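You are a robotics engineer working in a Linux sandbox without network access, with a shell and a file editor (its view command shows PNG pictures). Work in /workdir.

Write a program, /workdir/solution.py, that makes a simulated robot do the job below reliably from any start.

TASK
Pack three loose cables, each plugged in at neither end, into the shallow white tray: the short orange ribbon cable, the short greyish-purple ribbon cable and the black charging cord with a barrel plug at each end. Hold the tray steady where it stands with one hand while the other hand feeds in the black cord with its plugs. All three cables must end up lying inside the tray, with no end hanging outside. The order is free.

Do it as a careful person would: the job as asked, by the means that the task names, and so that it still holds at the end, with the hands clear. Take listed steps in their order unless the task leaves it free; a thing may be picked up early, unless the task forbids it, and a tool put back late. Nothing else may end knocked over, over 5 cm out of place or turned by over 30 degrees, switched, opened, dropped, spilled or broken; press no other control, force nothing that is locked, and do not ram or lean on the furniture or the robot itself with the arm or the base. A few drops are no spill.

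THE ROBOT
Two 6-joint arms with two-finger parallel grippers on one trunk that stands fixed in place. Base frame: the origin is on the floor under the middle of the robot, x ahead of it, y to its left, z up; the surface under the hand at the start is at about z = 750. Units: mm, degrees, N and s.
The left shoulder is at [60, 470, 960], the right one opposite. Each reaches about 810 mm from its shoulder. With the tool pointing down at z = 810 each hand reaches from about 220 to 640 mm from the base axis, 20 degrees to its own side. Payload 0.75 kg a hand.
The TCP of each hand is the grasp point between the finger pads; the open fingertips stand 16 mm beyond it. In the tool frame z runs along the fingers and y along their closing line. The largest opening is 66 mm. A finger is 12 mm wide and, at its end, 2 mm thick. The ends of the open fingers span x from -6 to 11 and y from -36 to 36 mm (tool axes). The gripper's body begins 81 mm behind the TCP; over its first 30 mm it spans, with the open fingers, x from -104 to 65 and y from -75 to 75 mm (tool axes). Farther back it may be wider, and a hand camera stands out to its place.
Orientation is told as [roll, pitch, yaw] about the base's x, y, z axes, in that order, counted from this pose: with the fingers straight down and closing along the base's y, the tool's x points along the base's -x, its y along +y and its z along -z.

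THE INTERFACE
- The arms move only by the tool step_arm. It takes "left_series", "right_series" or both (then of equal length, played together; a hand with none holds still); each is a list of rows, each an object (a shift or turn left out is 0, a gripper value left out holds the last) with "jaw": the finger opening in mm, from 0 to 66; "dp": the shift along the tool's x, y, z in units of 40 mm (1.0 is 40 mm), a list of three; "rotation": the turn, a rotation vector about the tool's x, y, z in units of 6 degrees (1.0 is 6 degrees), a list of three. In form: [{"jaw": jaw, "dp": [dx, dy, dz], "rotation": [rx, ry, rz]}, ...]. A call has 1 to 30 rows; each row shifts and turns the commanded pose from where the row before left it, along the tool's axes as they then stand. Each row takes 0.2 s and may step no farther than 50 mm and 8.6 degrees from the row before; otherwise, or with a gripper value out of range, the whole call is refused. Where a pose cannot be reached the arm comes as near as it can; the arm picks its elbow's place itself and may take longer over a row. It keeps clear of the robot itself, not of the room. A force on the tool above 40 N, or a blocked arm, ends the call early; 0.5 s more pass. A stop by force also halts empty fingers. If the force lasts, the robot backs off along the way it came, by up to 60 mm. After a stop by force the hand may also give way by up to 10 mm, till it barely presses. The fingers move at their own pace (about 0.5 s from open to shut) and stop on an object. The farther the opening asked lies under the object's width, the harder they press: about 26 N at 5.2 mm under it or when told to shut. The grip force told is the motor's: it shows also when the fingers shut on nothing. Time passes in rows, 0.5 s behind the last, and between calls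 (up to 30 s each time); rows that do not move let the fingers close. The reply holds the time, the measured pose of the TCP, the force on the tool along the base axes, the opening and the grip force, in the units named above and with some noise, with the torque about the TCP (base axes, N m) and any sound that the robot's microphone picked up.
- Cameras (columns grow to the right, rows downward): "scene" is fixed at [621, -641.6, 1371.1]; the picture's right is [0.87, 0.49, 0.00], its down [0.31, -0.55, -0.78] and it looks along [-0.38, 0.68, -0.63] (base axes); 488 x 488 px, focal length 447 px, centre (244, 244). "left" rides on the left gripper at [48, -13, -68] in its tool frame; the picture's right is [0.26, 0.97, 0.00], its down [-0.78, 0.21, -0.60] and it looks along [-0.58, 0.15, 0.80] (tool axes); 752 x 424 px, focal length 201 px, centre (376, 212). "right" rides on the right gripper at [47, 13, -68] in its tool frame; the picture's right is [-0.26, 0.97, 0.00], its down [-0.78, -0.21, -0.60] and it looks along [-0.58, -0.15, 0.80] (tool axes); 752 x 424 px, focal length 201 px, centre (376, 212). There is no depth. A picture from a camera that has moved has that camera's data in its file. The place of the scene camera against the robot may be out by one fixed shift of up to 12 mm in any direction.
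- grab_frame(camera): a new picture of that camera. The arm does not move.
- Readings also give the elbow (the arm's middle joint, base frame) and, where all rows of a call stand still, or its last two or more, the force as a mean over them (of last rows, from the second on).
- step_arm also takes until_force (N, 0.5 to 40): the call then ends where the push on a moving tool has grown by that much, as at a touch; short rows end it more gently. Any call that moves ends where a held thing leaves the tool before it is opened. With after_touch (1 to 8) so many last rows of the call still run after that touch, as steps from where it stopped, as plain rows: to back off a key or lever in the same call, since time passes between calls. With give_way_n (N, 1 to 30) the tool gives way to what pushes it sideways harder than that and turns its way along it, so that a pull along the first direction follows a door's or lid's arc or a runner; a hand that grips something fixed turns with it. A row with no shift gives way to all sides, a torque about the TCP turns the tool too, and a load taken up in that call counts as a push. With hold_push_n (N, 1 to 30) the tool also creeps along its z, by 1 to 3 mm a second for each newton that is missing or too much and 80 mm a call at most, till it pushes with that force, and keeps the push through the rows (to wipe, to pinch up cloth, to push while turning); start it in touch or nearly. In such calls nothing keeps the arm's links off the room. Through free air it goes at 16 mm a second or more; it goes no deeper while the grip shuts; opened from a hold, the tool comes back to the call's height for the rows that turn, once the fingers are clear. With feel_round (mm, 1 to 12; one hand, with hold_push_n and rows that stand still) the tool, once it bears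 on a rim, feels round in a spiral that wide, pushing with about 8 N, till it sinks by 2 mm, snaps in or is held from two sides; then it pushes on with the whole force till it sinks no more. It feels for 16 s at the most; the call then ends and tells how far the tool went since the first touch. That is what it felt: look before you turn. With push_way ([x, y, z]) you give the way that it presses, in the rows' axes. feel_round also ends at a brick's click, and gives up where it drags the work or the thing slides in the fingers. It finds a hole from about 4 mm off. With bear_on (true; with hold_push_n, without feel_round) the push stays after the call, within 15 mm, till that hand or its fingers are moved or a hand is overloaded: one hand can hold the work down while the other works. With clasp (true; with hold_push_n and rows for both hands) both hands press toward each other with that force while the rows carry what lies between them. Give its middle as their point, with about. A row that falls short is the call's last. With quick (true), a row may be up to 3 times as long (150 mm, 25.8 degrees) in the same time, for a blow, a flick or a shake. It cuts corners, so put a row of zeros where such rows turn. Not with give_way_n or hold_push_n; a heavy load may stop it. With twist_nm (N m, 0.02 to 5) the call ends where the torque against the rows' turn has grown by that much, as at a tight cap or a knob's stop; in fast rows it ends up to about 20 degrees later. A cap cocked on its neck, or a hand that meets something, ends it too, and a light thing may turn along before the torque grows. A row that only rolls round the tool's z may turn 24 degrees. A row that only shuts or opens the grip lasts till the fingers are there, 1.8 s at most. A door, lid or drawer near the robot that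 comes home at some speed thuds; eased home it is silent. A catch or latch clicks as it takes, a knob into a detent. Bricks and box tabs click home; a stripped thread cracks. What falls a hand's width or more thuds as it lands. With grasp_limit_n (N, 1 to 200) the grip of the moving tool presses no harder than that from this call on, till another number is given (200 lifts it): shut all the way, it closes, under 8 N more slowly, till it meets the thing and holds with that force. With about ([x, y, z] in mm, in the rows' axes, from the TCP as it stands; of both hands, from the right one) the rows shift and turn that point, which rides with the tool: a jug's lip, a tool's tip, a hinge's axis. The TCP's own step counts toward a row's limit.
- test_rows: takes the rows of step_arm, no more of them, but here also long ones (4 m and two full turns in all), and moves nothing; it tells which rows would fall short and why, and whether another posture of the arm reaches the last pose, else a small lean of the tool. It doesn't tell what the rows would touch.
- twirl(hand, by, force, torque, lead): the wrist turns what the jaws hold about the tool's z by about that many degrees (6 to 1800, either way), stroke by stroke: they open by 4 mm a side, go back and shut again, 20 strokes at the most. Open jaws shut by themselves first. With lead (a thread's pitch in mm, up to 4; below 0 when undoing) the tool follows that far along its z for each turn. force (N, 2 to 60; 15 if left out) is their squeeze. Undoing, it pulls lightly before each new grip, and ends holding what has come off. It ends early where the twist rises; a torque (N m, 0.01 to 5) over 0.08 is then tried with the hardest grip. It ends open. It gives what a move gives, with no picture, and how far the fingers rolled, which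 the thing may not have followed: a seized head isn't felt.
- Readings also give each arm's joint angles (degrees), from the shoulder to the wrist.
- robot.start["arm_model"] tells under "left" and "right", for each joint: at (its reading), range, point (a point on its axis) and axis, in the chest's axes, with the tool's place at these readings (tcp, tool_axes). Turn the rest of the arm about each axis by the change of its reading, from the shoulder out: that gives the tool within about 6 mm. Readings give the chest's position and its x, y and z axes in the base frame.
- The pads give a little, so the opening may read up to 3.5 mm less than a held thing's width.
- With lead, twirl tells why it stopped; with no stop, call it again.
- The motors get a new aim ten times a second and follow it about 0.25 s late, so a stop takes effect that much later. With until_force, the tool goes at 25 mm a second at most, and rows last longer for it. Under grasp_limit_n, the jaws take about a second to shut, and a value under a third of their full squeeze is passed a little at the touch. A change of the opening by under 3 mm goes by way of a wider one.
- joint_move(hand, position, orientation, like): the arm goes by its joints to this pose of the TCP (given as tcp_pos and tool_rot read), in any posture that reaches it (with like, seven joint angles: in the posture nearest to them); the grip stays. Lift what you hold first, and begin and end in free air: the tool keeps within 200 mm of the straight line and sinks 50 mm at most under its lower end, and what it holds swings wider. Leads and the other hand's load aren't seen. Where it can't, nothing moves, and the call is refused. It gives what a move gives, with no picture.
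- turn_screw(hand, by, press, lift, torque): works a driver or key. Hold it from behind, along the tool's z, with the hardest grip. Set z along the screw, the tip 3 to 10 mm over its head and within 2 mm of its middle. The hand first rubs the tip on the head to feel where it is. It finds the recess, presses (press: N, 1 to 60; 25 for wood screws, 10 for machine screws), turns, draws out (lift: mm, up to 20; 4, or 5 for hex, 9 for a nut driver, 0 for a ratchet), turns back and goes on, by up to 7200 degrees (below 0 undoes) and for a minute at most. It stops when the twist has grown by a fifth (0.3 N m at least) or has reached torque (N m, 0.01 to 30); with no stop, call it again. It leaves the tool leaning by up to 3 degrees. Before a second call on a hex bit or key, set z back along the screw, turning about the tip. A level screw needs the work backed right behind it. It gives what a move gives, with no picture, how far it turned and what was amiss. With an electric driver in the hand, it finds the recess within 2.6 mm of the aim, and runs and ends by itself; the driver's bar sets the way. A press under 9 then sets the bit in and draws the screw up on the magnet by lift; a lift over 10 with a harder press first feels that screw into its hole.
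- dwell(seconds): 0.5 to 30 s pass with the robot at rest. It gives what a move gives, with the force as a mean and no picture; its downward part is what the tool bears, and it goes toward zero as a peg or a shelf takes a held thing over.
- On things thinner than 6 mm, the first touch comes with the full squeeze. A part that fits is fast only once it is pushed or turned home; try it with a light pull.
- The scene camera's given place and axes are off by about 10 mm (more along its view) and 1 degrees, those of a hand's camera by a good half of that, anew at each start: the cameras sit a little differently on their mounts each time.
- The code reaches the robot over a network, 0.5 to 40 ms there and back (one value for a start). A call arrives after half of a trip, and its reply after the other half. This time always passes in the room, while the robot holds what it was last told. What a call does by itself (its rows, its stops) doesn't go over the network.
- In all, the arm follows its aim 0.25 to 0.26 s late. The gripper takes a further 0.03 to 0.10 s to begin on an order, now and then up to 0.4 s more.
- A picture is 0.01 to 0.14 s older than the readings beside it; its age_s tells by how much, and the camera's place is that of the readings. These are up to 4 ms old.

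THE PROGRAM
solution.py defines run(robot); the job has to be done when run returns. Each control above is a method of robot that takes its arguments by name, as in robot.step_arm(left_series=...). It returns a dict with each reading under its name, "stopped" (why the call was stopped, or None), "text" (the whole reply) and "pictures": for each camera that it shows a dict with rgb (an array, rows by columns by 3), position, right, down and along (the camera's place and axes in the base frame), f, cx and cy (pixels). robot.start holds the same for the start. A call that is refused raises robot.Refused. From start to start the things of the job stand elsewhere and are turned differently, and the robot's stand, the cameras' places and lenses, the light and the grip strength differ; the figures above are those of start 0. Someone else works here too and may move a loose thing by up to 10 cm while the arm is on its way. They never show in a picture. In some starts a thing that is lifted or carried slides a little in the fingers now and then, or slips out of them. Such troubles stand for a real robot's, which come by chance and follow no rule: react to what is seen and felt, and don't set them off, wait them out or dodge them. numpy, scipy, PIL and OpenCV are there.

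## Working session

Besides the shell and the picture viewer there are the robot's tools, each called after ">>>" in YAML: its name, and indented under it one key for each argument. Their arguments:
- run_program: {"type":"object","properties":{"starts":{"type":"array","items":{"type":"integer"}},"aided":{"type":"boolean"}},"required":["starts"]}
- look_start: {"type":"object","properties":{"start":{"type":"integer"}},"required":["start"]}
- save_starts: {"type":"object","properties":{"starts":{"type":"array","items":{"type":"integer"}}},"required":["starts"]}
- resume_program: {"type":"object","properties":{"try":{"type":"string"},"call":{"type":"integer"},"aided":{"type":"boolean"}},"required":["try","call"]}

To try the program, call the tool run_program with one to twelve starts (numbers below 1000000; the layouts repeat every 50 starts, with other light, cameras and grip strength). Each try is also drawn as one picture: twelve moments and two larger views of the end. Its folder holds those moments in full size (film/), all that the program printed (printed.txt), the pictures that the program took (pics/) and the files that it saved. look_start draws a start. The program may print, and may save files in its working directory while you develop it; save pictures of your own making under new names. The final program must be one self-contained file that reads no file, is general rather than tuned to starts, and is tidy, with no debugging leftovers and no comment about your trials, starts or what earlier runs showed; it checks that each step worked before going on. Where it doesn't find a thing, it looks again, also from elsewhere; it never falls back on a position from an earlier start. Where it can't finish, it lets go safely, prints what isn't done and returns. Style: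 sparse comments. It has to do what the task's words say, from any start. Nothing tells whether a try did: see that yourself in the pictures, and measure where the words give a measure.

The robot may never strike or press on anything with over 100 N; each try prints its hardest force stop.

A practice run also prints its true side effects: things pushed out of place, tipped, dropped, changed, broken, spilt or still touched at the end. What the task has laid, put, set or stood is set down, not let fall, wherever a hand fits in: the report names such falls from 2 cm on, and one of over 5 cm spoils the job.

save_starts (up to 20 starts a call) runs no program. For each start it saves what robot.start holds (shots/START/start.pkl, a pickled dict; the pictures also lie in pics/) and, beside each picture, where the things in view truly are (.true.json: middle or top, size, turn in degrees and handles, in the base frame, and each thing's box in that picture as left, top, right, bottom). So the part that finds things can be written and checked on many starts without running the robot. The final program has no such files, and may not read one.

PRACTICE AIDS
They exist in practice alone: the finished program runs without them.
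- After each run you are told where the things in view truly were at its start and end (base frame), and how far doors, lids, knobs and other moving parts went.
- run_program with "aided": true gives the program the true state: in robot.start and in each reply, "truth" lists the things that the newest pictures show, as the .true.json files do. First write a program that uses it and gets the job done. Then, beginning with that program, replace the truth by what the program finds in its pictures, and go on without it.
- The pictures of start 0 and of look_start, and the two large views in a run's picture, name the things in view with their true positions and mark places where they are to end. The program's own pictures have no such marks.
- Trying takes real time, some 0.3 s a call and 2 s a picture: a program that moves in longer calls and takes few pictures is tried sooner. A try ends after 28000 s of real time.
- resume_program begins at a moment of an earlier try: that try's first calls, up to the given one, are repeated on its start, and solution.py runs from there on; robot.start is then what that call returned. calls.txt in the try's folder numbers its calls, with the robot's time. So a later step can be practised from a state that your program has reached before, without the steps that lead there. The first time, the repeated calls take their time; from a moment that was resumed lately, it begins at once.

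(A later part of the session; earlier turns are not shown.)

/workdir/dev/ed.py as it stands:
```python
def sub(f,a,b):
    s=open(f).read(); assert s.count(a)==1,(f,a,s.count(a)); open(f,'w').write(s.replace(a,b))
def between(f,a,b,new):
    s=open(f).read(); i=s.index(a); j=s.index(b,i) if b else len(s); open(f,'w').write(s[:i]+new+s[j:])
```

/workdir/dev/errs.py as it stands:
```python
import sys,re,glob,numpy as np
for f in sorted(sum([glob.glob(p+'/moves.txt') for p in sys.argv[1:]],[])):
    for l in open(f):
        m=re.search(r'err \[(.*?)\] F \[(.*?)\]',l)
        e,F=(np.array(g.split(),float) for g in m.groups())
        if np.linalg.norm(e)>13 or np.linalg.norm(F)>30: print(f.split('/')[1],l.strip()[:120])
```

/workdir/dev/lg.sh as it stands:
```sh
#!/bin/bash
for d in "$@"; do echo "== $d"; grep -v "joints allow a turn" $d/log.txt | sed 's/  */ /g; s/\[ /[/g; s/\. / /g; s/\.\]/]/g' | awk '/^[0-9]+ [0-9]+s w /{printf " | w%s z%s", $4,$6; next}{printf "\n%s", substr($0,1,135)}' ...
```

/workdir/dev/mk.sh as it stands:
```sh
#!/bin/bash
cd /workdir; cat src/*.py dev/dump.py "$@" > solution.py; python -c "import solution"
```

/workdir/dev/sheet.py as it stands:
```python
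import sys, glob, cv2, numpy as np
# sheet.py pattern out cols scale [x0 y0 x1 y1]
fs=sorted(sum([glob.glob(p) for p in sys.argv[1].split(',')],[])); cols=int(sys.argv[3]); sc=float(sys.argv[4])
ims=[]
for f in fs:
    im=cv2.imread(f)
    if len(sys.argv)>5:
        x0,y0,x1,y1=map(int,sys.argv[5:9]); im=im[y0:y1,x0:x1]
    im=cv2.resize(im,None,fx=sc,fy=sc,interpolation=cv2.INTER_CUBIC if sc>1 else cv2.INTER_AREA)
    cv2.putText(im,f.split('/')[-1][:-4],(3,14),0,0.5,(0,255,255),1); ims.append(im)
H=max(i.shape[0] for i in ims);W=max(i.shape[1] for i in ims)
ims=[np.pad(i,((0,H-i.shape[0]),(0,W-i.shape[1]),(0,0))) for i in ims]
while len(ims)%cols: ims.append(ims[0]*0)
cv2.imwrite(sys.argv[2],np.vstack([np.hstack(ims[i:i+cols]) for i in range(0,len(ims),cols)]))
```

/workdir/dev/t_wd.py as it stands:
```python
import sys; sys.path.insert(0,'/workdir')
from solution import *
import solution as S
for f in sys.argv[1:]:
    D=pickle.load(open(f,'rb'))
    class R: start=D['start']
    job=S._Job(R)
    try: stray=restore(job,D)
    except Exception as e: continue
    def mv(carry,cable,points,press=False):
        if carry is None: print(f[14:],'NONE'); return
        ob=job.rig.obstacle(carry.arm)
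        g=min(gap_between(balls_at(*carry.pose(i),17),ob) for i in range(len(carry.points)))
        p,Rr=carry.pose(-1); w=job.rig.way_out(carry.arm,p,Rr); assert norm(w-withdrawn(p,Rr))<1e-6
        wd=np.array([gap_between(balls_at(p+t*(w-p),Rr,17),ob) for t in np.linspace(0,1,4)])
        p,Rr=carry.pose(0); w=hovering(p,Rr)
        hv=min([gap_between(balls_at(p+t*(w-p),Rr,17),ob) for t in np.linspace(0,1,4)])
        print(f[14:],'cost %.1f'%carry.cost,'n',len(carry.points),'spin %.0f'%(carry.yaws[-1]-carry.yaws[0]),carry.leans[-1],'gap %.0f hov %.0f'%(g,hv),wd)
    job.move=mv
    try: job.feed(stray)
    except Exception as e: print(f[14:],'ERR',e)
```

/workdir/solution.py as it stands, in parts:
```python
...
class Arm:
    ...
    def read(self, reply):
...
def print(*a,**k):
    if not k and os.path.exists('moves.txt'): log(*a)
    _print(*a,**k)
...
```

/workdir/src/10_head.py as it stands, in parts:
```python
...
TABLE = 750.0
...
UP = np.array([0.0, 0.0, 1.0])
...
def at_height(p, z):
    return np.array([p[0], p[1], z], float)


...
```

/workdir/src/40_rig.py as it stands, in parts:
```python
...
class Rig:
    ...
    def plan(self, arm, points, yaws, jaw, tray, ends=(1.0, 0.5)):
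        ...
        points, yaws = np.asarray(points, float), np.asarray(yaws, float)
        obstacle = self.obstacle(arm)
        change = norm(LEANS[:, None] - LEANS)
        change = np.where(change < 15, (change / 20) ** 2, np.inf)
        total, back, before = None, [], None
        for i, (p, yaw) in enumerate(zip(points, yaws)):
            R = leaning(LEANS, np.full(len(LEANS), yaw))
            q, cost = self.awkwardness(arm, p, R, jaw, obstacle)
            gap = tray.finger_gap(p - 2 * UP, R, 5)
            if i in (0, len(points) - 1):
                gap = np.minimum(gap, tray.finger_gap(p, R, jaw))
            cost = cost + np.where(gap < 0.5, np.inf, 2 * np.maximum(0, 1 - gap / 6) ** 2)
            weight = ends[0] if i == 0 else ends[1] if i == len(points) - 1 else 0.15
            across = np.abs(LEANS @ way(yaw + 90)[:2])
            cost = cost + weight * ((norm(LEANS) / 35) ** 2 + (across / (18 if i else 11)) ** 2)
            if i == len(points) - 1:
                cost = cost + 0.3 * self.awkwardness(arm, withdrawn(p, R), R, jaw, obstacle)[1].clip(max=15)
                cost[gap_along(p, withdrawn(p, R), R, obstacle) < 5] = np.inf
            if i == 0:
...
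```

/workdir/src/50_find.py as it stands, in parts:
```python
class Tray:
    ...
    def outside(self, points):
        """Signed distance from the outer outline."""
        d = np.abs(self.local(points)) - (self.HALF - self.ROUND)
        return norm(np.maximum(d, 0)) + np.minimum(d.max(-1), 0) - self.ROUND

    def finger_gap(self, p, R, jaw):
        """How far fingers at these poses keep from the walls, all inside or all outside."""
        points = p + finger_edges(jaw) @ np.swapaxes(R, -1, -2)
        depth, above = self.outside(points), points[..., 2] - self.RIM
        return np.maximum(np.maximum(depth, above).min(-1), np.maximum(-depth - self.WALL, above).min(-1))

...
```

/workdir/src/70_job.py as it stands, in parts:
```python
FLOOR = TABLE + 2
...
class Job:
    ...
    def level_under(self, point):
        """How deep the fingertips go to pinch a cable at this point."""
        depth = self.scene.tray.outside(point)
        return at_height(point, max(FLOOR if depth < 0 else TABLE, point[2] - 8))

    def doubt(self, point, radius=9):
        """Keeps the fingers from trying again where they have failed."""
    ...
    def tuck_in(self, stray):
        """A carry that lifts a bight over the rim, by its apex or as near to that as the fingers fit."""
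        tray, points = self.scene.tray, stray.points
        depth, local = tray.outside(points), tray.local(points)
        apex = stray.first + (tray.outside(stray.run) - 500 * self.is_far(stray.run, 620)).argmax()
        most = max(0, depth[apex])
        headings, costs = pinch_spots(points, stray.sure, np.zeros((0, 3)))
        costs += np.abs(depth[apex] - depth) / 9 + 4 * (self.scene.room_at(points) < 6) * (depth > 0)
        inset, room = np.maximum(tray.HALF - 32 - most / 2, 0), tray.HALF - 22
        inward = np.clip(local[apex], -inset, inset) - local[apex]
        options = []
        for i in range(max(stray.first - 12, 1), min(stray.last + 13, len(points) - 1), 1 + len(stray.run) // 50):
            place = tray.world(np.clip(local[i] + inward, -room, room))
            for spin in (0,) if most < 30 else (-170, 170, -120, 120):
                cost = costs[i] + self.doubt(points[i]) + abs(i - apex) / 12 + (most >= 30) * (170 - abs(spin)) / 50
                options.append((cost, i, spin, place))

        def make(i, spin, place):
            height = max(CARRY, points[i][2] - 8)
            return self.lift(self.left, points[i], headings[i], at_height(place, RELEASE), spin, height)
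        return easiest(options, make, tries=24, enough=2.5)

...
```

```bash
cd /workdir; python3 - <<'E'
import sys; sys.path.insert(0,'dev')
from ed import *
sub('src/40_rig.py',"gap = tray.finger_gap(p - 2 * UP, R, 5)\n            if i in (0, len(points) - 1):\n                gap = np.minimum(gap, tray.finger_gap(p, R, jaw))",
"gap = np.min([tray.finger_gap(p, R, w) for w in ((5, jaw) if i in (0, len(points) - 1) else (5,))], 0)")
sub('src/70_job.py','''        depth = self.scene.tray.outside(point)
        return at_height(point, max(FLOOR if depth < 0 else TABLE, point[2] - 8))
''','''        depth = self.scene.tray.outside(point)
        over_rim = -9 < depth < 6 and point[2] > Tray.RIM + 1
        return at_height(point, max(Tray.RIM + 1.5 if over_rim else FLOOR if depth < 0 else TABLE, point[2] - 8))
''')
sub('src/70_job.py','''        inset, room = np.maximum(''','''        costs += [0.5 * (self.level_under(p)[2] + 8 - p[2]) * (p[2] > Tray.RIM) for p in points]
        inset, room = np.maximum(''')
E
sh dev/mk.sh; sed -i "s/'gap %.0f hov %.0f'%(g,hv),wd)/'gap %.0f hov %.0f'%(g,hv),wd,*(['RIM',stray.points[norm((stray.points-carry.points[0])[:,:2]).argmin()]] if carry.points[0][2]==771.5 else []))/" dev/t_wd.py; cd /tmp; python3 /workdir/dev/t_wd.py /workdir/runs/02[5-8]*/stage_*_feed.pkl > /tmp/wd_new.txt; diff /tmp/wd_old.txt /tmp/wd_new.txt | grep '^[<>]' | cut -c1-140
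```

```text
< 025_start70/stage_524_feed.pkl cost 5.6 n 15 spin -170 [0. 7.] gap 24 hov 24 [30.8 29.9 33.3 40.5]
< 025_start70/stage_545_feed.pkl cost 6.7 n 15 spin -170 [0. 7.] gap 25 hov 26 [33.6 32.8 36.2 43.2]
< 025_start70/stage_600_feed.pkl cost 7.3 n 15 spin -170 [ 0. 14.] gap 18 hov 18 [31.8 46.7 57.8 64.5]
> 025_start70/stage_524_feed.pkl cost 2.8 n 15 spin -170 [7. 7.] gap 25 hov 25 [42.4 42.6 46.6 53.9]
> 025_start70/stage_545_feed.pkl cost 2.5 n 15 spin -170 [0. 7.] gap 26 hov 26 [33.8 33.  36.3 43.3]
> 025_start70/stage_600_feed.pkl cost 4.3 n 15 spin -170 [ 0. 14.] gap 24 hov 29 [32.4 47.2 58.2 65.5]
< 025_start70/stage_673_feed.pkl cost 13.5 n 15 spin -170 [ 0. 14.] gap 7 hov 8 [27.4 29.4 35.4 44.6]
< 025_start70/stage_694_feed.pkl cost 20.9 n 15 spin 170 [7. 7.] gap 7 hov 15 [61.9 55.8 53.3 54.5]
< 025_start70/stage_749_feed.pkl cost 12.8 n 15 spin -170 [ 0. 14.] gap 9 hov 10 [29.7 31.6 37.3 46.4]
> 025_start70/stage_673_feed.pkl cost 14.0 n 15 spin -170 [ 0. 14.] gap 7 hov 8 [27.4 29.4 35.4 44.6]
> 025_start70/stage_694_feed.pkl cost 16.0 n 15 spin -170 [ 0. 14.] gap 9 hov 9 [30.6 32.6 38.4 47.5]
> 025_start70/stage_749_feed.pkl cost 4.6 n 15 spin -170 [0. 7.] gap 25 hov 26 [34.8 33.9 37.1 43.9]
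< 025_start70/stage_822_feed.pkl cost 12.8 n 15 spin -170 [ 0. 14.] gap 8 hov 10 [31.4 33.3 39.1 48.1]
> 025_start70/stage_822_feed.pkl cost 2.0 n 15 spin -170 [0. 7.] gap 24 hov 24 [37.  36.3 39.5 46.3]
< 026_start11/stage_258_feed.pkl cost 12.8 n 15 spin -170 [-7. 21.] gap 10 hov 10 [33.4 39.7 49.1 60.7]
> 026_start11/stage_258_feed.pkl cost 8.3 n 15 spin -170 [-7. 21.] gap 13 hov 13 [33.6 39.8 49.2 60.8]
< 026_start53/stage_321_feed.pkl cost 0.7 n 6 spin 0 [-7.  7.] gap 28 hov 58 [37.5 31.9 30.4 33.2]
> 026_start53/stage_321_feed.pkl cost 0.7 n 6 spin 0 [-7.  7.] gap 28 hov 37 [37.1 31.7 30.3 33.2]
< 028_start52/stage_439_feed.pkl cost 4.6 n 7 spin 0 [-7.  7.] gap 23 hov 63 [33.1 27.1 25.4 28.1]
> 028_start52/stage_439_feed.pkl cost 1.7 n 7 spin 0 [-7.  7.] gap 23 hov 34 [33.1 27.1 25.4 28.1] RIM [418.2 186.9 775.5]
< 028_start54/stage_373_feed.pkl cost 4.1 n 7 spin 0 [-14.  14.] gap 27 hov 62 [26.6 31.2 39.4 50.4]
< 028_start55/stage_220_feed.pkl cost 43.1 n 36 spin -280 [35.  7.] gap 5 hov 75 [  5.2  -9.8 -20.8 -23.2]
> 028_start54/stage_373_feed.pkl cost 1.4 n 7 spin 0 [-7.  0.] gap 34 hov 61 [34.  42.9 41.  40.4] RIM [335.4  53.6 775.5]
> 028_start55/stage_220_feed.pkl cost 39.7 n 36 spin 325 [-7. 42.] gap 9 hov 28 [46.8 46.8 50.2 53.5]
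< 028_start55/stage_333_feed.pkl cost 4.2 n 7 spin 0 [7. 7.] gap 28 hov 60 [28.2 33.1 42.2 54.4]
> 028_start55/stage_333_feed.pkl cost 1.6 n 7 spin 0 [7. 7.] gap 27 hov 34 [27.1 32.1 41.4 53. ] RIM [377.  205.  775.4]
```

```bash
cd /workdir; cp -r src src_029; sh dev/mk.sh; df -h . | tail -1
```

```text
/dev/vda        252G  9.1G   73G  12% /
```

>>> run_program:
  starts: [55,58,59,60,62,63,64,65]
  aided: true

```text
start 55: the program ran to its end; ended at 1064 s after 470 calls; force stops 0; side effects: none; picture: runs/029_start55/film.png
truly, at the start (base frame, mm): rainbow jumper ribbon middle [362.0, -15.0, 763.0]; cube tray middle [334.0, 153.0, 760.0], turned -40.0 degrees; purple jumper ribbon middle [369.0, 387.0, 754.0]; barrel plug middle [448.0, 5.0, 753.0], turned -5.0 degrees; barrel plug middle [292.0, -145.0, 753.0], turned 94.0 degrees; rainbow ribbon connector middle [360.0, -29.0, 751.0], turned -91.0 degrees; spare power lead middle [371.0, -123.0, 753.0]; rainbow ribbon plug middle [360.0, 23.0, 751.0], turned 149.0 degrees; mini screwdriver middle [560.0, 31.0, 756.0], turned -106.0 degrees; near silicone mat middle [568.0, 13.0, 752.0], turned -88.0 degrees; purple ribbon connector middle [353.0, 357.0, 754.0], turned -89.0 degrees; small blue cube middle [600.0, 11.0, 772.0], turned -113.0 degrees; white jumper ribbon middle [498.0, 308.0, 771.0]; purple ribbon plug middle [353.0, 413.0, 754.0], turned 180.0 degrees; white ribbon connector middle [496.0, 233.0, 753.0], turned -85.0 degrees; grey jumper wire middle [564.0, 378.0, 792.0]
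truly, at the end (base frame, mm): rainbow jumper ribbon middle [309.0, 153.0, 766.0]; cube tray middle [336.0, 159.0, 760.0], turned -40.0 degrees; purple jumper ribbon middle [362.0, 142.0, 758.0]; barrel plug middle [310.0, 131.0, 759.0], turned -132.0 degrees; barrel plug middle [305.0, 143.0, 759.0], turned -175.0 degrees; navy ribbon plug middle [503.0, 361.0, 768.0], turned -89.0 degrees; white jumper ribbon middle [498.0, 308.0, 771.0]; white ribbon plug middle [521.0, 359.0, 768.0], turned -89.0 degrees; load resistor middle [542.0, 361.0, 768.0], turned -89.0 degrees; short capacitor middle [542.0, 353.0, 768.0], turned -89.0 degrees; grey jumper wire middle [564.0, 378.0, 792.0]; medium capacitor middle [552.0, 360.0, 769.0], turned -89.0 degrees; rainbow ribbon plug middle [345.0, 174.0, 758.0], turned -9.0 degrees; wired breadboard middle [541.0, 338.0, 756.0], turned -89.0 degrees; controller board middle [546.0, 392.0, 760.0], turned 91.0 degrees; navy jumper ribbon middle [580.0, 359.0, 792.0]
truly, parts that move: laptop space key slides from 0 (shut) to 1 (open) mm: -0 at the start, -0 to -0 on the way, -0 at the end; laptop alt key slides from 0 (shut) to 1 (open) mm: -0 at the start, -0 to -0 on the way, -0 at the end; laptop fn key slides from 0 (shut) to 1 (open) mm: -0 at the start, -0 to -0 on the way, -0 at the end; laptop ctrl key slides from 0 (shut) to 1 (open) mm: -0 at the start, -0 to -0 on the way, -0 at the end; laptop z key slides from 0 (shut) to 1 (open) mm: -0 at the start, -0 to -0 on the way, -0 at the end; laptop shift key slides from 0 (shut) to 1 (open) mm: -0 at the start, -0 to -0 on the way, -0 at the end; laptop b key slides from 0 (shut) to 1 (open) mm: -0 at the start, -0 to -0 on the way, -0 at the end; laptop n key slides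 from 0 (shut) to 1 (open) mm: -0 at the start, -0 to -0 on the way, -0 at the end
All three cables lie in the tray.

start 58: the program ran to its end; ended at 725 s after 326 calls; force stops 0; side effects: none; picture: runs/029_start58/film.png
truly, at the start (base frame, mm): rainbow jumper ribbon middle [396.0, -66.0, 756.0]; cube tray middle [327.0, 147.0, 760.0], turned -54.0 degrees; purple jumper ribbon middle [419.0, 337.0, 754.0]; barrel plug middle [438.0, -218.0, 753.0], turned -22.0 degrees; barrel plug middle [293.0, -252.0, 753.0], turned -49.0 degrees; purple ribbon connector middle [403.0, 307.0, 754.0], turned -89.0 degrees; white ribbon connector middle [546.0, 183.0, 753.0], turned -85.0 degrees; white jumper ribbon middle [548.0, 258.0, 771.0]; spare power lead middle [300.0, -165.0, 753.0]; rainbow ribbon plug middle [410.0, -27.0, 751.0], turned 179.0 degrees; rainbow ribbon connector middle [410.0, -79.0, 751.0], turned -90.0 degrees; purple ribbon plug middle [403.0, 363.0, 754.0], turned 180.0 degrees; short capacitor middle [592.0, 302.0, 768.0], turned -89.0 degrees; wired breadboard middle [591.0, 288.0, 756.0], turned -89.0 degrees; medium capacitor middle [602.0, 310.0, 769.0], turned -89.0 degrees; grey jumper wire middle [614.0, 328.0, 792.0]
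truly, at the end (base frame, mm): rainbow jumper ribbon middle [337.0, 155.0, 759.0]; cube tray middle [325.0, 143.0, 760.0], turned -55.0 degrees; purple jumper ribbon middle [367.0, 113.0, 758.0]; barrel plug middle [321.0, 104.0, 761.0], turned -89.0 degrees; barrel plug middle [329.0, 168.0, 758.0], turned 160.0 degrees; rainbow ribbon plug middle [308.0, 186.0, 755.0], turned -126.0 degrees; rainbow ribbon connector middle [356.0, 161.0, 755.0], turned -31.0 degrees; navy ribbon plug middle [553.0, 311.0, 768.0], turned -89.0 degrees; violet ribbon plug middle [560.0, 306.0, 768.0], turned -89.0 degrees; spare power lead middle [323.0, 144.0, 761.0]; white jumper ribbon middle [548.0, 258.0, 771.0]; white ribbon plug middle [571.0, 309.0, 768.0], turned -89.0 degrees; purple ribbon plug middle [353.0, 138.0, 758.0], turned 172.0 degrees; short capacitor middle [592.0, 302.0, 768.0], turned -89.0 degrees; grey jumper wire middle [614.0, 328.0, 792.0]; controller board middle [596.0, 342.0, 760.0], turned 91.0 degrees
truly, parts that move: number pad zero key slides from 0 (shut) to 1 (open) mm: -0 at the start, -0 to -0 on the way, -0 at the end; laptop space key slides from 0 (shut) to 1 (open) mm: -0 at the start, -0 to -0 on the way, -0 at the end; number pad delete key slides from 0 (shut) to 1 (open) mm: -0 at the start, -0 to -0 on the way, -0 at the end; laptop ctrl key slides from 0 (shut) to 1 (open) mm: -0 at the start, -0 to -0 on the way, -0 at the end; laptop fn key slides from 0 (shut) to 1 (open) mm: -0 at the start, -0 to -0 on the way, -0 at the end; laptop shift key slides from 0 (shut) to 1 (open) mm: -0 at the start, -0 to -0 on the way, -0 at the end; laptop caps key slides from 0 (shut) to 1 (open) mm: -0 at the start, -0 to -0 on the way, -0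 at the end; laptop alt key slides from 0 (shut) to 1 (open) mm: -0 at the start, -0 to -0 on the way, -0 at the end
All three cables lie in the tray.

start 59: the program ran to its end; ended at 805 s after 358 calls; force stops 0; side effects: none; picture: runs/029_start59/film.png
truly, at the start (base frame, mm): rainbow jumper ribbon middle [383.0, -65.0, 756.0]; cube tray middle [377.0, 123.0, 760.0], turned -113.0 degrees; purple jumper ribbon middle [369.0, 337.0, 754.0]; barrel plug middle [409.0, -209.0, 753.0], turned -22.0 degrees; barrel plug middle [382.0, -342.0, 753.0], turned 75.0 degrees; rainbow ribbon plug middle [362.0, -27.0, 754.0], turned -178.0 degrees; rainbow ribbon connector middle [364.0, -79.0, 754.0], turned -89.0 degrees; white ribbon connector middle [496.0, 183.0, 753.0], turned -85.0 degrees; spare power lead middle [320.0, -295.0, 753.0]; white jumper ribbon middle [498.0, 258.0, 771.0]; purple ribbon connector middle [353.0, 307.0, 754.0], turned -89.0 degrees; navy ribbon plug middle [503.0, 311.0, 768.0], turned -89.0 degrees; mini screwdriver middle [560.0, -19.0, 756.0], turned -106.0 degrees; white ribbon plug middle [521.0, 309.0, 768.0], turned -89.0 degrees; purple ribbon plug middle [353.0, 363.0, 754.0], turned 180.0 degrees; short capacitor middle [542.0, 303.0, 768.0], turned -89.0 degrees
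truly, at the end (base frame, mm): rainbow jumper ribbon middle [364.0, 83.0, 760.0]; cube tray middle [376.0, 126.0, 760.0], turned -112.0 degrees; purple jumper ribbon middle [400.0, 149.0, 759.0]; barrel plug middle [404.0, 99.0, 758.0], turned -74.0 degrees; barrel plug middle [383.0, 111.0, 757.0], turned 75.0 degrees; navy ribbon plug middle [503.0, 311.0, 768.0], turned -89.0 degrees; white ribbon plug middle [521.0, 309.0, 768.0], turned -89.0 degrees; white jumper ribbon middle [498.0, 258.0, 771.0]; grey jumper wire middle [564.0, 328.0, 792.0]; short capacitor middle [542.0, 303.0, 768.0], turned -89.0 degrees; purple ribbon plug middle [377.0, 167.0, 758.0], turned -167.0 degrees; medium capacitor middle [552.0, 310.0, 769.0], turned -89.0 degrees; controller board middle [546.0, 342.0, 760.0], turned 91.0 degrees; wired breadboard middle [541.0, 288.0, 756.0], turned -89.0 degrees; number pad delete key middle [559.0, 446.0, 768.0], slid to -0.0 (shut 0.0, open 1.0); navy jumper ribbon middle [580.0, 309.0, 792.0]
truly, parts that move: number pad send key slides from 0 (shut) to 1 (open) mm: -0 at the start, -0 to -0 on the way, -0 at the end; laptop altgr key slides from 0 (shut) to 1 (open) mm: -0 at the start, -0 to -0 on the way, -0 at the end; laptop space key slides from 0 (shut) to 1 (open) mm: -0 at the start, -0 to -0 on the way, -0 at the end; laptop dot key slides from 0 (shut) to 1 (open) mm: -0 at the start, -0 to -0 on the way, -0 at the end; laptop comma key slides from 0 (shut) to 1 (open) mm: -0 at the start, -0 to -0 on the way, -0 at the end; laptop alt key slides from 0 (shut) to 1 (open) mm: -0 at the start, -0 to -0 on the way, -0 at the end; laptop fn key slides from 0 (shut) to 1 (open) mm: -0 at the start, -0 to -0 on the way, -0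 at the end; laptop ctrl key slides from 0 (shut) to 1 (open) mm: -0 at the start, -0 to -0 on the way, -0 at the end
All three cables lie in the tray.

start 60: the program ran to its end; ended at 879 s after 396 calls; force stops 0; side effects: none; picture: runs/029_start60/film.png
truly, at the start (base frame, mm): rainbow jumper ribbon middle [396.0, -16.0, 756.0]; cube tray middle [333.0, 151.0, 760.0], turned 6.0 degrees; purple jumper ribbon middle [419.0, 387.0, 754.0]; barrel plug middle [485.0, -168.0, 753.0], turned 177.0 degrees; barrel plug middle [389.0, -306.0, 753.0], turned 144.0 degrees; purple ribbon connector middle [403.0, 357.0, 754.0], turned -89.0 degrees; rainbow ribbon plug middle [410.0, 23.0, 751.0], turned 179.0 degrees; white ribbon connector middle [546.0, 233.0, 753.0], turned -85.0 degrees; white jumper ribbon middle [548.0, 308.0, 771.0]; rainbow ribbon connector middle [410.0, -29.0, 751.0], turned -90.0 degrees; purple ribbon plug middle [403.0, 413.0, 754.0], turned 180.0 degrees; wired breadboard middle [591.0, 338.0, 756.0], turned -89.0 degrees; grey jumper wire middle [614.0, 378.0, 792.0]; navy jumper ribbon middle [630.0, 359.0, 792.0]; green craft mat middle [622.0, 314.0, 751.0], turned -89.0 degrees; tall capacitor middle [629.0, 354.0, 774.0], turned -89.0 degrees
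truly, at the end (base frame, mm): rainbow jumper ribbon middle [361.0, 153.0, 760.0]; cube tray middle [330.0, 151.0, 760.0], turned 7.0 degrees; purple jumper ribbon middle [295.0, 157.0, 758.0]; barrel plug middle [294.0, 111.0, 757.0], turned -78.0 degrees; barrel plug middle [340.0, 142.0, 757.0], turned 165.0 degrees; rainbow ribbon connector middle [371.0, 185.0, 756.0], turned 7.0 degrees; navy ribbon plug middle [553.0, 361.0, 768.0], turned -89.0 degrees; purple ribbon plug middle [278.0, 180.0, 758.0], turned 178.0 degrees; white jumper ribbon middle [548.0, 308.0, 771.0]; white ribbon plug middle [571.0, 359.0, 768.0], turned -89.0 degrees; spare power lead middle [319.0, 141.0, 762.0]; short capacitor middle [592.0, 352.0, 768.0], turned -89.0 degrees; purple ribbon connector middle [270.0, 139.0, 758.0], turned -112.0 degrees; grey jumper wire middle [614.0, 378.0, 792.0]; medium capacitor middle [602.0, 360.0, 769.0], turned -89.0 degrees; white ribbon connector middle [546.0, 233.0, 753.0], turned -85.0 degrees
truly, parts that move: laptop space key slides from 0 (shut) to 1 (open) mm: -0 at the start, -0 to -0 on the way, -0 at the end; laptop ctrl key slides from 0 (shut) to 1 (open) mm: -0 at the start, -0 to -0 on the way, -0 at the end; laptop shift key slides from 0 (shut) to 1 (open) mm: -0 at the start, -0 to -0 on the way, -0 at the end; laptop caps key slides from 0 (shut) to 1 (open) mm: -0 at the start, -0 to -0 on the way, -0 at the end; laptop tab key slides from 0 (shut) to 1 (open) mm: -0 at the start, -0 to -0 on the way, -0 at the end; laptop alt key slides from 0 (shut) to 1 (open) mm: -0 at the start, -0 to -0 on the way, -0 at the end; laptop fn key slides from 0 (shut) to 1 (open) mm: -0 at the start, -0 to -0 on the way, -0 at the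 end; laptop c key slides from 0 (shut) to 1 (open) mm: -0 at the start, -0 to -0 on the way, -0 at the end
All three cables lie in the tray.

start 62: the program ran to its end; ended at 988 s after 433 calls; force stops 0; side effects: none; picture: runs/029_start62/film.png
truly, at the start (base frame, mm): rainbow jumper ribbon middle [359.0, -9.0, 767.0]; cube tray middle [351.0, 129.0, 760.0], turned 139.0 degrees; purple jumper ribbon middle [369.0, 387.0, 754.0]; barrel plug middle [415.0, -216.0, 753.0], turned 137.0 degrees; barrel plug middle [351.0, -359.0, 753.0], turned 130.0 degrees; white ribbon connector middle [496.0, 233.0, 753.0], turned -85.0 degrees; white jumper ribbon middle [498.0, 308.0, 771.0]; rainbow ribbon plug middle [360.0, 23.0, 752.0], turned -1.0 degrees; purple ribbon connector middle [353.0, 357.0, 754.0], turned -89.0 degrees; rainbow ribbon connector middle [360.0, -29.0, 751.0], turned -89.0 degrees; short capacitor middle [542.0, 353.0, 768.0], turned -89.0 degrees; wired breadboard middle [541.0, 338.0, 756.0], turned -89.0 degrees; purple ribbon plug middle [353.0, 413.0, 754.0], turned 180.0 degrees; medium capacitor middle [552.0, 360.0, 769.0], turned -89.0 degrees; navy jumper ribbon middle [580.0, 359.0, 792.0]; grey jumper wire middle [564.0, 378.0, 792.0]
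truly, at the end (base frame, mm): rainbow jumper ribbon middle [316.0, 146.0, 763.0]; cube tray middle [350.0, 132.0, 760.0], turned 140.0 degrees; purple jumper ribbon middle [370.0, 124.0, 759.0]; barrel plug middle [368.0, 63.0, 758.0], turned -71.0 degrees; barrel plug middle [360.0, 156.0, 759.0], turned 21.0 degrees; navy ribbon plug middle [503.0, 361.0, 768.0], turned -89.0 degrees; white jumper ribbon middle [498.0, 308.0, 771.0]; grey jumper wire middle [564.0, 378.0, 792.0]; rainbow ribbon plug middle [346.0, 177.0, 758.0], turned -16.0 degrees; wired breadboard middle [541.0, 338.0, 756.0], turned -89.0 degrees; controller board middle [546.0, 392.0, 760.0], turned 91.0 degrees; navy jumper ribbon middle [580.0, 359.0, 792.0]; tall capacitor middle [579.0, 354.0, 774.0], turned -89.0 degrees; violet jumper ribbon middle [593.0, 344.0, 784.0]; purple ribbon plug middle [345.0, 138.0, 758.0], turned -159.0 degrees; spare power lead middle [348.0, 131.0, 766.0]
truly, parts that move: number pad delete key slides from 0 (shut) to 1 (open) mm: -0 at the start, -0 to -0 on the way, -0 at the end; number pad send key slides from 0 (shut) to 1 (open) mm: -0 at the start, -0 to -0 on the way, -0 at the end; number pad zero key slides from 0 (shut) to 1 (open) mm: -0 at the start, -0 to -0 on the way, -0 at the end; laptop down key slides from 0 (shut) to 1 (open) mm: -0 at the start, -0 to -0 on the way, -0 at the end; laptop right key slides from 0 (shut) to 1 (open) mm: -0 at the start, -0 to -0 on the way, -0 at the end; laptop space key slides from 0 (shut) to 1 (open) mm: -0 at the start, -0 to -0 on the way, -0 at the end; laptop alt key slides from 0 (shut) to 1 (open) mm: -0 at the start, -0 to -0 on the way, -0 at the end; laptop c key slides from 0 (shut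) to 1 (open) mm: -0 at the start, -0 to -0 on the way, -0 at the end
Setback: stopped in row 4 (left hand): the held thing left the tool; the commanded pose is now the measured one
All three cables lie in the tray.

start 63: the program ran to its end; ended at 732 s after 345 calls; force stops 0; side effects: none; picture: runs/029_start63/film.png
truly, at the start (base frame, mm): rainbow jumper ribbon middle [395.0, -8.0, 757.0]; cube tray middle [358.0, 134.0, 760.0], turned 8.0 degrees; purple jumper ribbon middle [419.0, 387.0, 754.0]; barrel plug middle [479.0, -108.0, 753.0], turned -106.0 degrees; barrel plug middle [435.0, -293.0, 753.0], turned -46.0 degrees; purple ribbon connector middle [403.0, 357.0, 754.0], turned -89.0 degrees; spare power lead middle [412.0, -132.0, 753.0]; white ribbon connector middle [546.0, 233.0, 753.0], turned -85.0 degrees; white jumper ribbon middle [548.0, 308.0, 771.0]; rainbow ribbon connector middle [410.0, -29.0, 751.0], turned -90.0 degrees; rainbow ribbon plug middle [410.0, 23.0, 751.0], turned 178.0 degrees; purple ribbon plug middle [403.0, 413.0, 754.0], turned 180.0 degrees; short capacitor middle [592.0, 352.0, 768.0], turned -89.0 degrees; wired breadboard middle [591.0, 338.0, 756.0], turned -89.0 degrees; medium capacitor middle [602.0, 360.0, 769.0], turned -89.0 degrees; grey jumper wire middle [614.0, 378.0, 792.0]
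truly, at the end (base frame, mm): rainbow jumper ribbon middle [404.0, 125.0, 760.0]; cube tray middle [358.0, 131.0, 760.0], turned 8.0 degrees; purple jumper ribbon middle [323.0, 101.0, 759.0]; barrel plug middle [318.0, 109.0, 758.0], turned 163.0 degrees; barrel plug middle [368.0, 155.0, 758.0], turned 8.0 degrees; navy ribbon plug middle [553.0, 361.0, 768.0], turned -89.0 degrees; white jumper ribbon middle [548.0, 308.0, 771.0]; white ribbon plug middle [571.0, 359.0, 768.0], turned -89.0 degrees; rainbow ribbon plug middle [397.0, 165.0, 756.0], turned 155.0 degrees; spare power lead middle [348.0, 137.0, 763.0]; short capacitor middle [592.0, 352.0, 768.0], turned -89.0 degrees; grey jumper wire middle [614.0, 378.0, 792.0]; medium capacitor middle [602.0, 360.0, 769.0], turned -89.0 degrees; white ribbon connector middle [546.0, 233.0, 753.0], turned -85.0 degrees; wired breadboard middle [591.0, 338.0, 756.0], turned -89.0 degrees; controller board middle [596.0, 392.0, 760.0], turned 91.0 degrees
truly, parts that move: number pad send key slides from 0 (shut) to 1 (open) mm: -0 at the start, -0 to -0 on the way, -0 at the end; laptop space key slides from 0 (shut) to 1 (open) mm: -0 at the start, -0 to -0 on the way, -0 at the end; laptop alt key slides from 0 (shut) to 1 (open) mm: -0 at the start, -0 to -0 on the way, -0 at the end; laptop fn key slides from 0 (shut) to 1 (open) mm: -0 at the start, -0 to -0 on the way, -0 at the end; laptop v key slides from 0 (shut) to 1 (open) mm: -0 at the start, -0 to -0 on the way, -0 at the end; laptop ctrl key slides from 0 (shut) to 1 (open) mm: -0 at the start, -0 to -0 on the way, -0 at the end; laptop c key slides from 0 (shut) to 1 (open) mm: -0 at the start, -0 to -0 on the way, -0 at the end
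All three cables lie in the tray.

start 64: the program ran to its end; ended at 877 s after 404 calls; force stops 0; side effects: none; picture: runs/029_start64/film.png
truly, at the start (base frame, mm): rainbow jumper ribbon middle [396.0, -66.0, 756.0]; cube tray middle [300.0, 86.0, 760.0], turned 42.0 degrees; purple jumper ribbon middle [419.0, 337.0, 754.0]; barrel plug middle [493.0, -67.0, 753.0], turned 127.0 degrees; barrel plug middle [340.0, -183.0, 753.0], turned 34.0 degrees; rainbow ribbon plug middle [410.0, -27.0, 751.0], turned 179.0 degrees; spare power lead middle [418.0, -204.0, 753.0]; purple ribbon connector middle [403.0, 307.0, 754.0], turned -89.0 degrees; white jumper ribbon middle [548.0, 258.0, 771.0]
truly, at the end (base frame, mm): rainbow jumper ribbon middle [247.0, 81.0, 760.0]; cube tray middle [300.0, 87.0, 760.0], turned 42.0 degrees; purple jumper ribbon middle [296.0, 46.0, 760.0]; barrel plug middle [286.0, 52.0, 759.0], turned -133.0 degrees; barrel plug middle [292.0, 74.0, 759.0], turned -112.0 degrees; navy ribbon plug middle [553.0, 311.0, 768.0], turned -89.0 degrees; violet ribbon plug middle [560.0, 306.0, 768.0], turned -89.0 degrees; white jumper ribbon middle [548.0, 258.0, 771.0]; white ribbon plug middle [571.0, 309.0, 768.0], turned -89.0 degrees; short capacitor middle [592.0, 302.0, 768.0], turned -89.0 degrees; grey jumper wire middle [614.0, 328.0, 792.0]; controller board middle [596.0, 342.0, 760.0], turned 91.0 degrees; medium capacitor middle [602.0, 310.0, 769.0], turned -89.0 degrees; laptop down key middle [582.0, 501.0, 768.0], slid to -0.0 (shut 0.0, open 1.0); laptop right key middle [590.0, 484.0, 768.0], slid to -0.0 (shut 0.0, open 1.0); laptop left key middle [574.0, 518.0, 768.0], slid to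 -0.0 (shut 0.0, open 1.0)
truly, parts that move: number pad zero key slides from 0 (shut) to 1 (open) mm: -0 at the start, -0 to -0 on the way, -0 at the end; laptop right key slides from 0 (shut) to 1 (open) mm: -0 at the start, -0 to -0 on the way, -0 at the end; number pad delete key slides from 0 (shut) to 1 (open) mm: -0 at the start, -0 to -0 on the way, -0 at the end; laptop left key slides from 0 (shut) to 1 (open) mm: -0 at the start, -0 to -0 on the way, -0 at the end; number pad send key slides from 0 (shut) to 1 (open) mm: -0 at the start, -0 to -0 on the way, -0 at the end; laptop space key slides from 0 (shut) to 1 (open) mm: -0 at the start, -0 to -0 on the way, -0 at the end; laptop ctrl key slides from 0 (shut) to 1 (open) mm: -0 at the start, -0 to -0 on the way, -0 at the end; laptop shift key slides from 0 (shut) to 1 (open) mm: -0 at the start, -0 to -0 on the way, -0 at the end
All three cables lie in the tray.

start 65: the program ran to its end; ended at 1105 s after 519 calls; force stops 0; side effects: none; picture: runs/029_start65/film.png
truly, at the start (base frame, mm): rainbow jumper ribbon middle [350.0, -4.0, 754.0]; cube tray middle [354.0, 135.0, 760.0], turned 31.0 degrees; purple jumper ribbon middle [369.0, 387.0, 754.0]; barrel plug middle [416.0, -31.0, 753.0], turned -69.0 degrees; barrel plug middle [301.0, -214.0, 753.0], turned -66.0 degrees; white jumper ribbon middle [498.0, 309.0, 771.0]; grey jumper wire middle [564.0, 378.0, 792.0]; navy ribbon plug middle [503.0, 361.0, 768.0], turned -89.0 degrees; violet ribbon plug middle [510.0, 356.0, 768.0], turned -89.0 degrees; navy jumper ribbon middle [580.0, 359.0, 792.0]; white ribbon plug middle [521.0, 359.0, 768.0], turned -89.0 degrees; short capacitor middle [542.0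, 353.0, 768.0], turned -89.0 degrees; medium capacitor middle [552.0, 361.0, 769.0], turned -89.0 degrees; violet jumper ribbon middle [593.0, 344.0, 784.0]; tall capacitor middle [579.0, 354.0, 774.0], turned -89.0 degrees; wired breadboard middle [541.0, 338.0, 756.0], turned -89.0 degrees
truly, at the end (base frame, mm): rainbow jumper ribbon middle [376.0, 162.0, 758.0]; cube tray middle [359.0, 134.0, 760.0], turned 32.0 degrees; purple jumper ribbon middle [329.0, 107.0, 760.0]; barrel plug middle [354.0, 91.0, 758.0], turned -170.0 degrees; barrel plug middle [356.0, 132.0, 759.0], turned 8.0 degrees; navy ribbon plug middle [503.0, 361.0, 768.0], turned -89.0 degrees; white jumper ribbon middle [498.0, 309.0, 771.0]; white ribbon plug middle [521.0, 359.0, 768.0], turned -89.0 degrees; rainbow ribbon plug middle [386.0, 185.0, 761.0], turned 99.0 degrees; short capacitor middle [542.0, 353.0, 768.0], turned -89.0 degrees; grey jumper wire middle [564.0, 378.0, 792.0]; medium capacitor middle [552.0, 361.0, 769.0], turned -89.0 degrees; wired breadboard middle [541.0, 338.0, 756.0], turned -89.0 degrees; controller board middle [546.0, 392.0, 760.0], turned 91.0 degrees; white ribbon connector middle [496.0, 234.0, 753.0], turned -85.0 degrees; navy jumper ribbon middle [580.0, 359.0, 792.0]
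truly, parts that move: laptop space key slides from 0 (shut) to 1 (open) mm: -0 at the start, -0 to -0 on the way, -0 at the end; laptop ctrl key slides from 0 (shut) to 1 (open) mm: -0 at the start, -0 to -0 on the way, -0 at the end; laptop shift key slides from 0 (shut) to 1 (open) mm: -0 at the start, -0 to -0 on the way, -0 at the end; laptop caps key slides from 0 (shut) to 1 (open) mm: -0 at the start, -0 to -0 on the way, -0 at the end; laptop tab key slides from 0 (shut) to 1 (open) mm: -0 at the start, -0 to -0 on the way, -0 at the end; laptop alt key slides from 0 (shut) to 1 (open) mm: -0 at the start, -0 to -0 on the way, -0 at the end; laptop altgr key slides from 0 (shut) to 1 (open) mm: -0 at the start, -0 to -0 on the way, -0 at the end; laptop fn key slides from 0 (shut) to 1 (open) mm: -0 at the start, -0 to -0 on the way, -0 at the end
Setback: the fingers have missed their grip
All three cables lie in the tray.
```

```bash
cd /workdir; python3 dev/errs.py runs/029*; P=$(for d in runs/029*; do ls $d/m*.png | tail -1; done | paste -sd,); python3 dev/sheet.py "$P" v/s.png 4 0.8; N=60 dev/lg.sh runs/029_start65 | cut -c1-130
```

```text
029_start55 80 r 16 goal [382.1 -44.5 867.6] err [-1.2  2.4  5.4] F [22.9 21.3 -2. ] w 0.2
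029_start60 379 r 5 goal [404.7 130.1 783.8] err [-2.1  1.6  1.9] F [ 17.1  22.1 -11.1] w 17.3
== runs/029_start65

26 56s stow purple l cost 0.0 [394.7 389.6 750 ] [346.5 130.6] yaw 267 +30 [0 0] [0 0] | w0.2 z-1.0
49 104s untangle orange l cost 0.3 [369.4 -12.2 750 ] [369.4 -12.2] yaw -100 +0 [0 7] [0 7] | w4.6 z1.6
59 122s untangle black r cost 0.1 [306.2 -207.2 750 ] [320 -530.9] yaw -68 -19 [0 0] [0 0] | w4.9 z-0.1
98 198s stow orange l cost 0.6 [348.1 -14.5 750 ] [378 158.8] yaw 186 +0 [-14 0] [-7 0] | w0.9 z0.5
124 260s fetch black r cost 0.0 [341.6 -132.9 750 ] [300 0] yaw 47 +61 [0 0] [0 0] | w5.0 z-0.1
152 317s fetch black l cost 4.6 [302.6 7.2 750 ] [225 240.9] yaw 256 +14 [0 0] [21 0] | w5.3 z0.4
187 387s hold [312.1 80.9 767.6] w 2.1 lean 55
187 387s fetch black l cost 4.6 [230.3 238.8 750 ] [330 644.3] yaw 98 -8 [14 0] [0 0] | w5.4 z1.8
215 446s wind_in black l cost 5.7 [299.2 242.5 750 ] [375.9 154.4] yaw 90 -314 [0 7] [-14 0] | w5.3 z-0.4
252 530s m07 black 0..63/115 out236 h22 tray [362.8 141.9] 32
252 530s wind_in black l cost 1.9 [354 447.4 750 ] [381.1 123.7] yaw 94 -229 [0 0] [14 28] | w5.4 z-1.2
280 601s m08 black 22..89/117 out35 h28 tray [363.5 140.9] 31
280 601s tuck_in black l cost 0.6 [383.8 252.3 750 ] [352.5 155.3] yaw 29 -170 [0 0] [0 7] | w1.6 z-0.7
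308 665s m09 black 50..83/111 out-1 h58 tray [362.8 141.3] 31
308 665s tuck_in black l cost 0.4 [410.8 119.1 789.7] [394.5 146 ] yaw 113 +0 [-7 14] [-7 14] | w2.2 z-1.5
334 717s m10 black 51..76/108 out-20 h49 tray [363.1 141 ] 31
334 717s lay_over black l cost 0.6 [386.6 157 788.5] [396.1 187.7] yaw -17 +0 [-7 7] [-7 0]
342 739s Setback: the fingers have missed their grip
369 779s m11 black 30..46/61 out-27 h37 tray [363.5 141.2] 32
369 779s lay_over black l cost 0.1 [397.3 145.4 775.6] [404.5 150.8] yaw 307 +0 [-7 7] [-7 7] | w1.7 z-0.9
405 847s m12 no stray tray [363.1 140.6] 31
424 900s m13 black 54..71/115 out-26 h32 tray [364.2 139.9] 33
432 928s hold [356.7 69.4 768.4] w 2.2 lean 56
432 928s lay_over black l cost 0.2 [415.8 149.8 770.5] [420.7 153.3] yaw -55 +0 [0 0] [0 0] | w1.8 z0.4
463 977s m14 black 58..73/114 out-22 h32 tray [366.8 139.4] 32
463 977s lay_over black l cost 0.2 [417.3 157.4 770.5] [418.5 158.4] yaw -48 +0 [-7 7] [-7 7] | w1.2 z-2.9
499 1044s m15 no stray tray [367.1 139.3] 32
518 1093s m16 no stray tray [365.9 137.6] 32
518 1093s All three cables lie in the tray.
```

View /workdir/v/s.png

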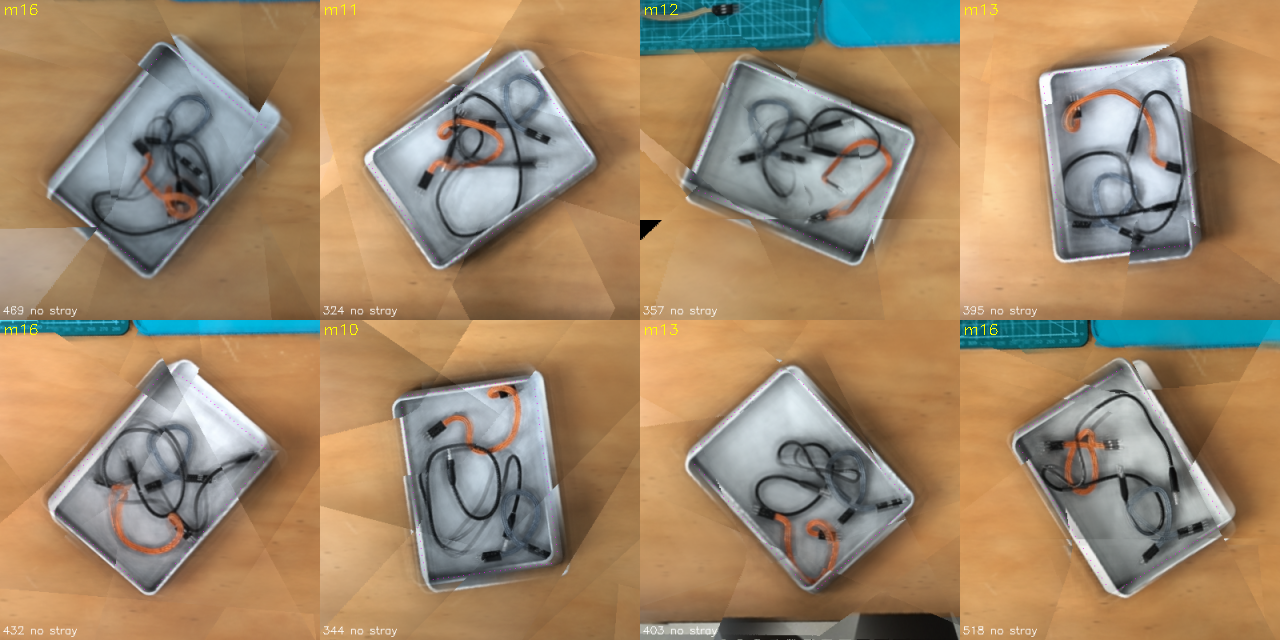

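```bash
cd /workdir; cat src/*.py > solution.py; python3 -c "import solution"; awk 'length>120' solution.py; python3 -m pyflakes solution.py 2>&1 | head; grep -n -E "#|open\(|pickle|truth|imwrite" solution.py; wc -l solution.py; md5sum solution.py
python3 - <<'E'
import ast,re
s=open('/workdir/solution.py').read()
for n in ast.walk(ast.parse(s)):
    if isinstance(n,(ast.FunctionDef,ast.ClassDef)) and len(re.findall(r'\b'+n.name+r'\b',s))<2: print('unused',n.name)
E
```

```text
python3.13: No module named pyflakes
1070:        # Off the bare table lie other cables, to which no trace may leap across a gap.
2008 solution.py
a9ee526414548bab3f25fcf24c504ae2  solution.py
```

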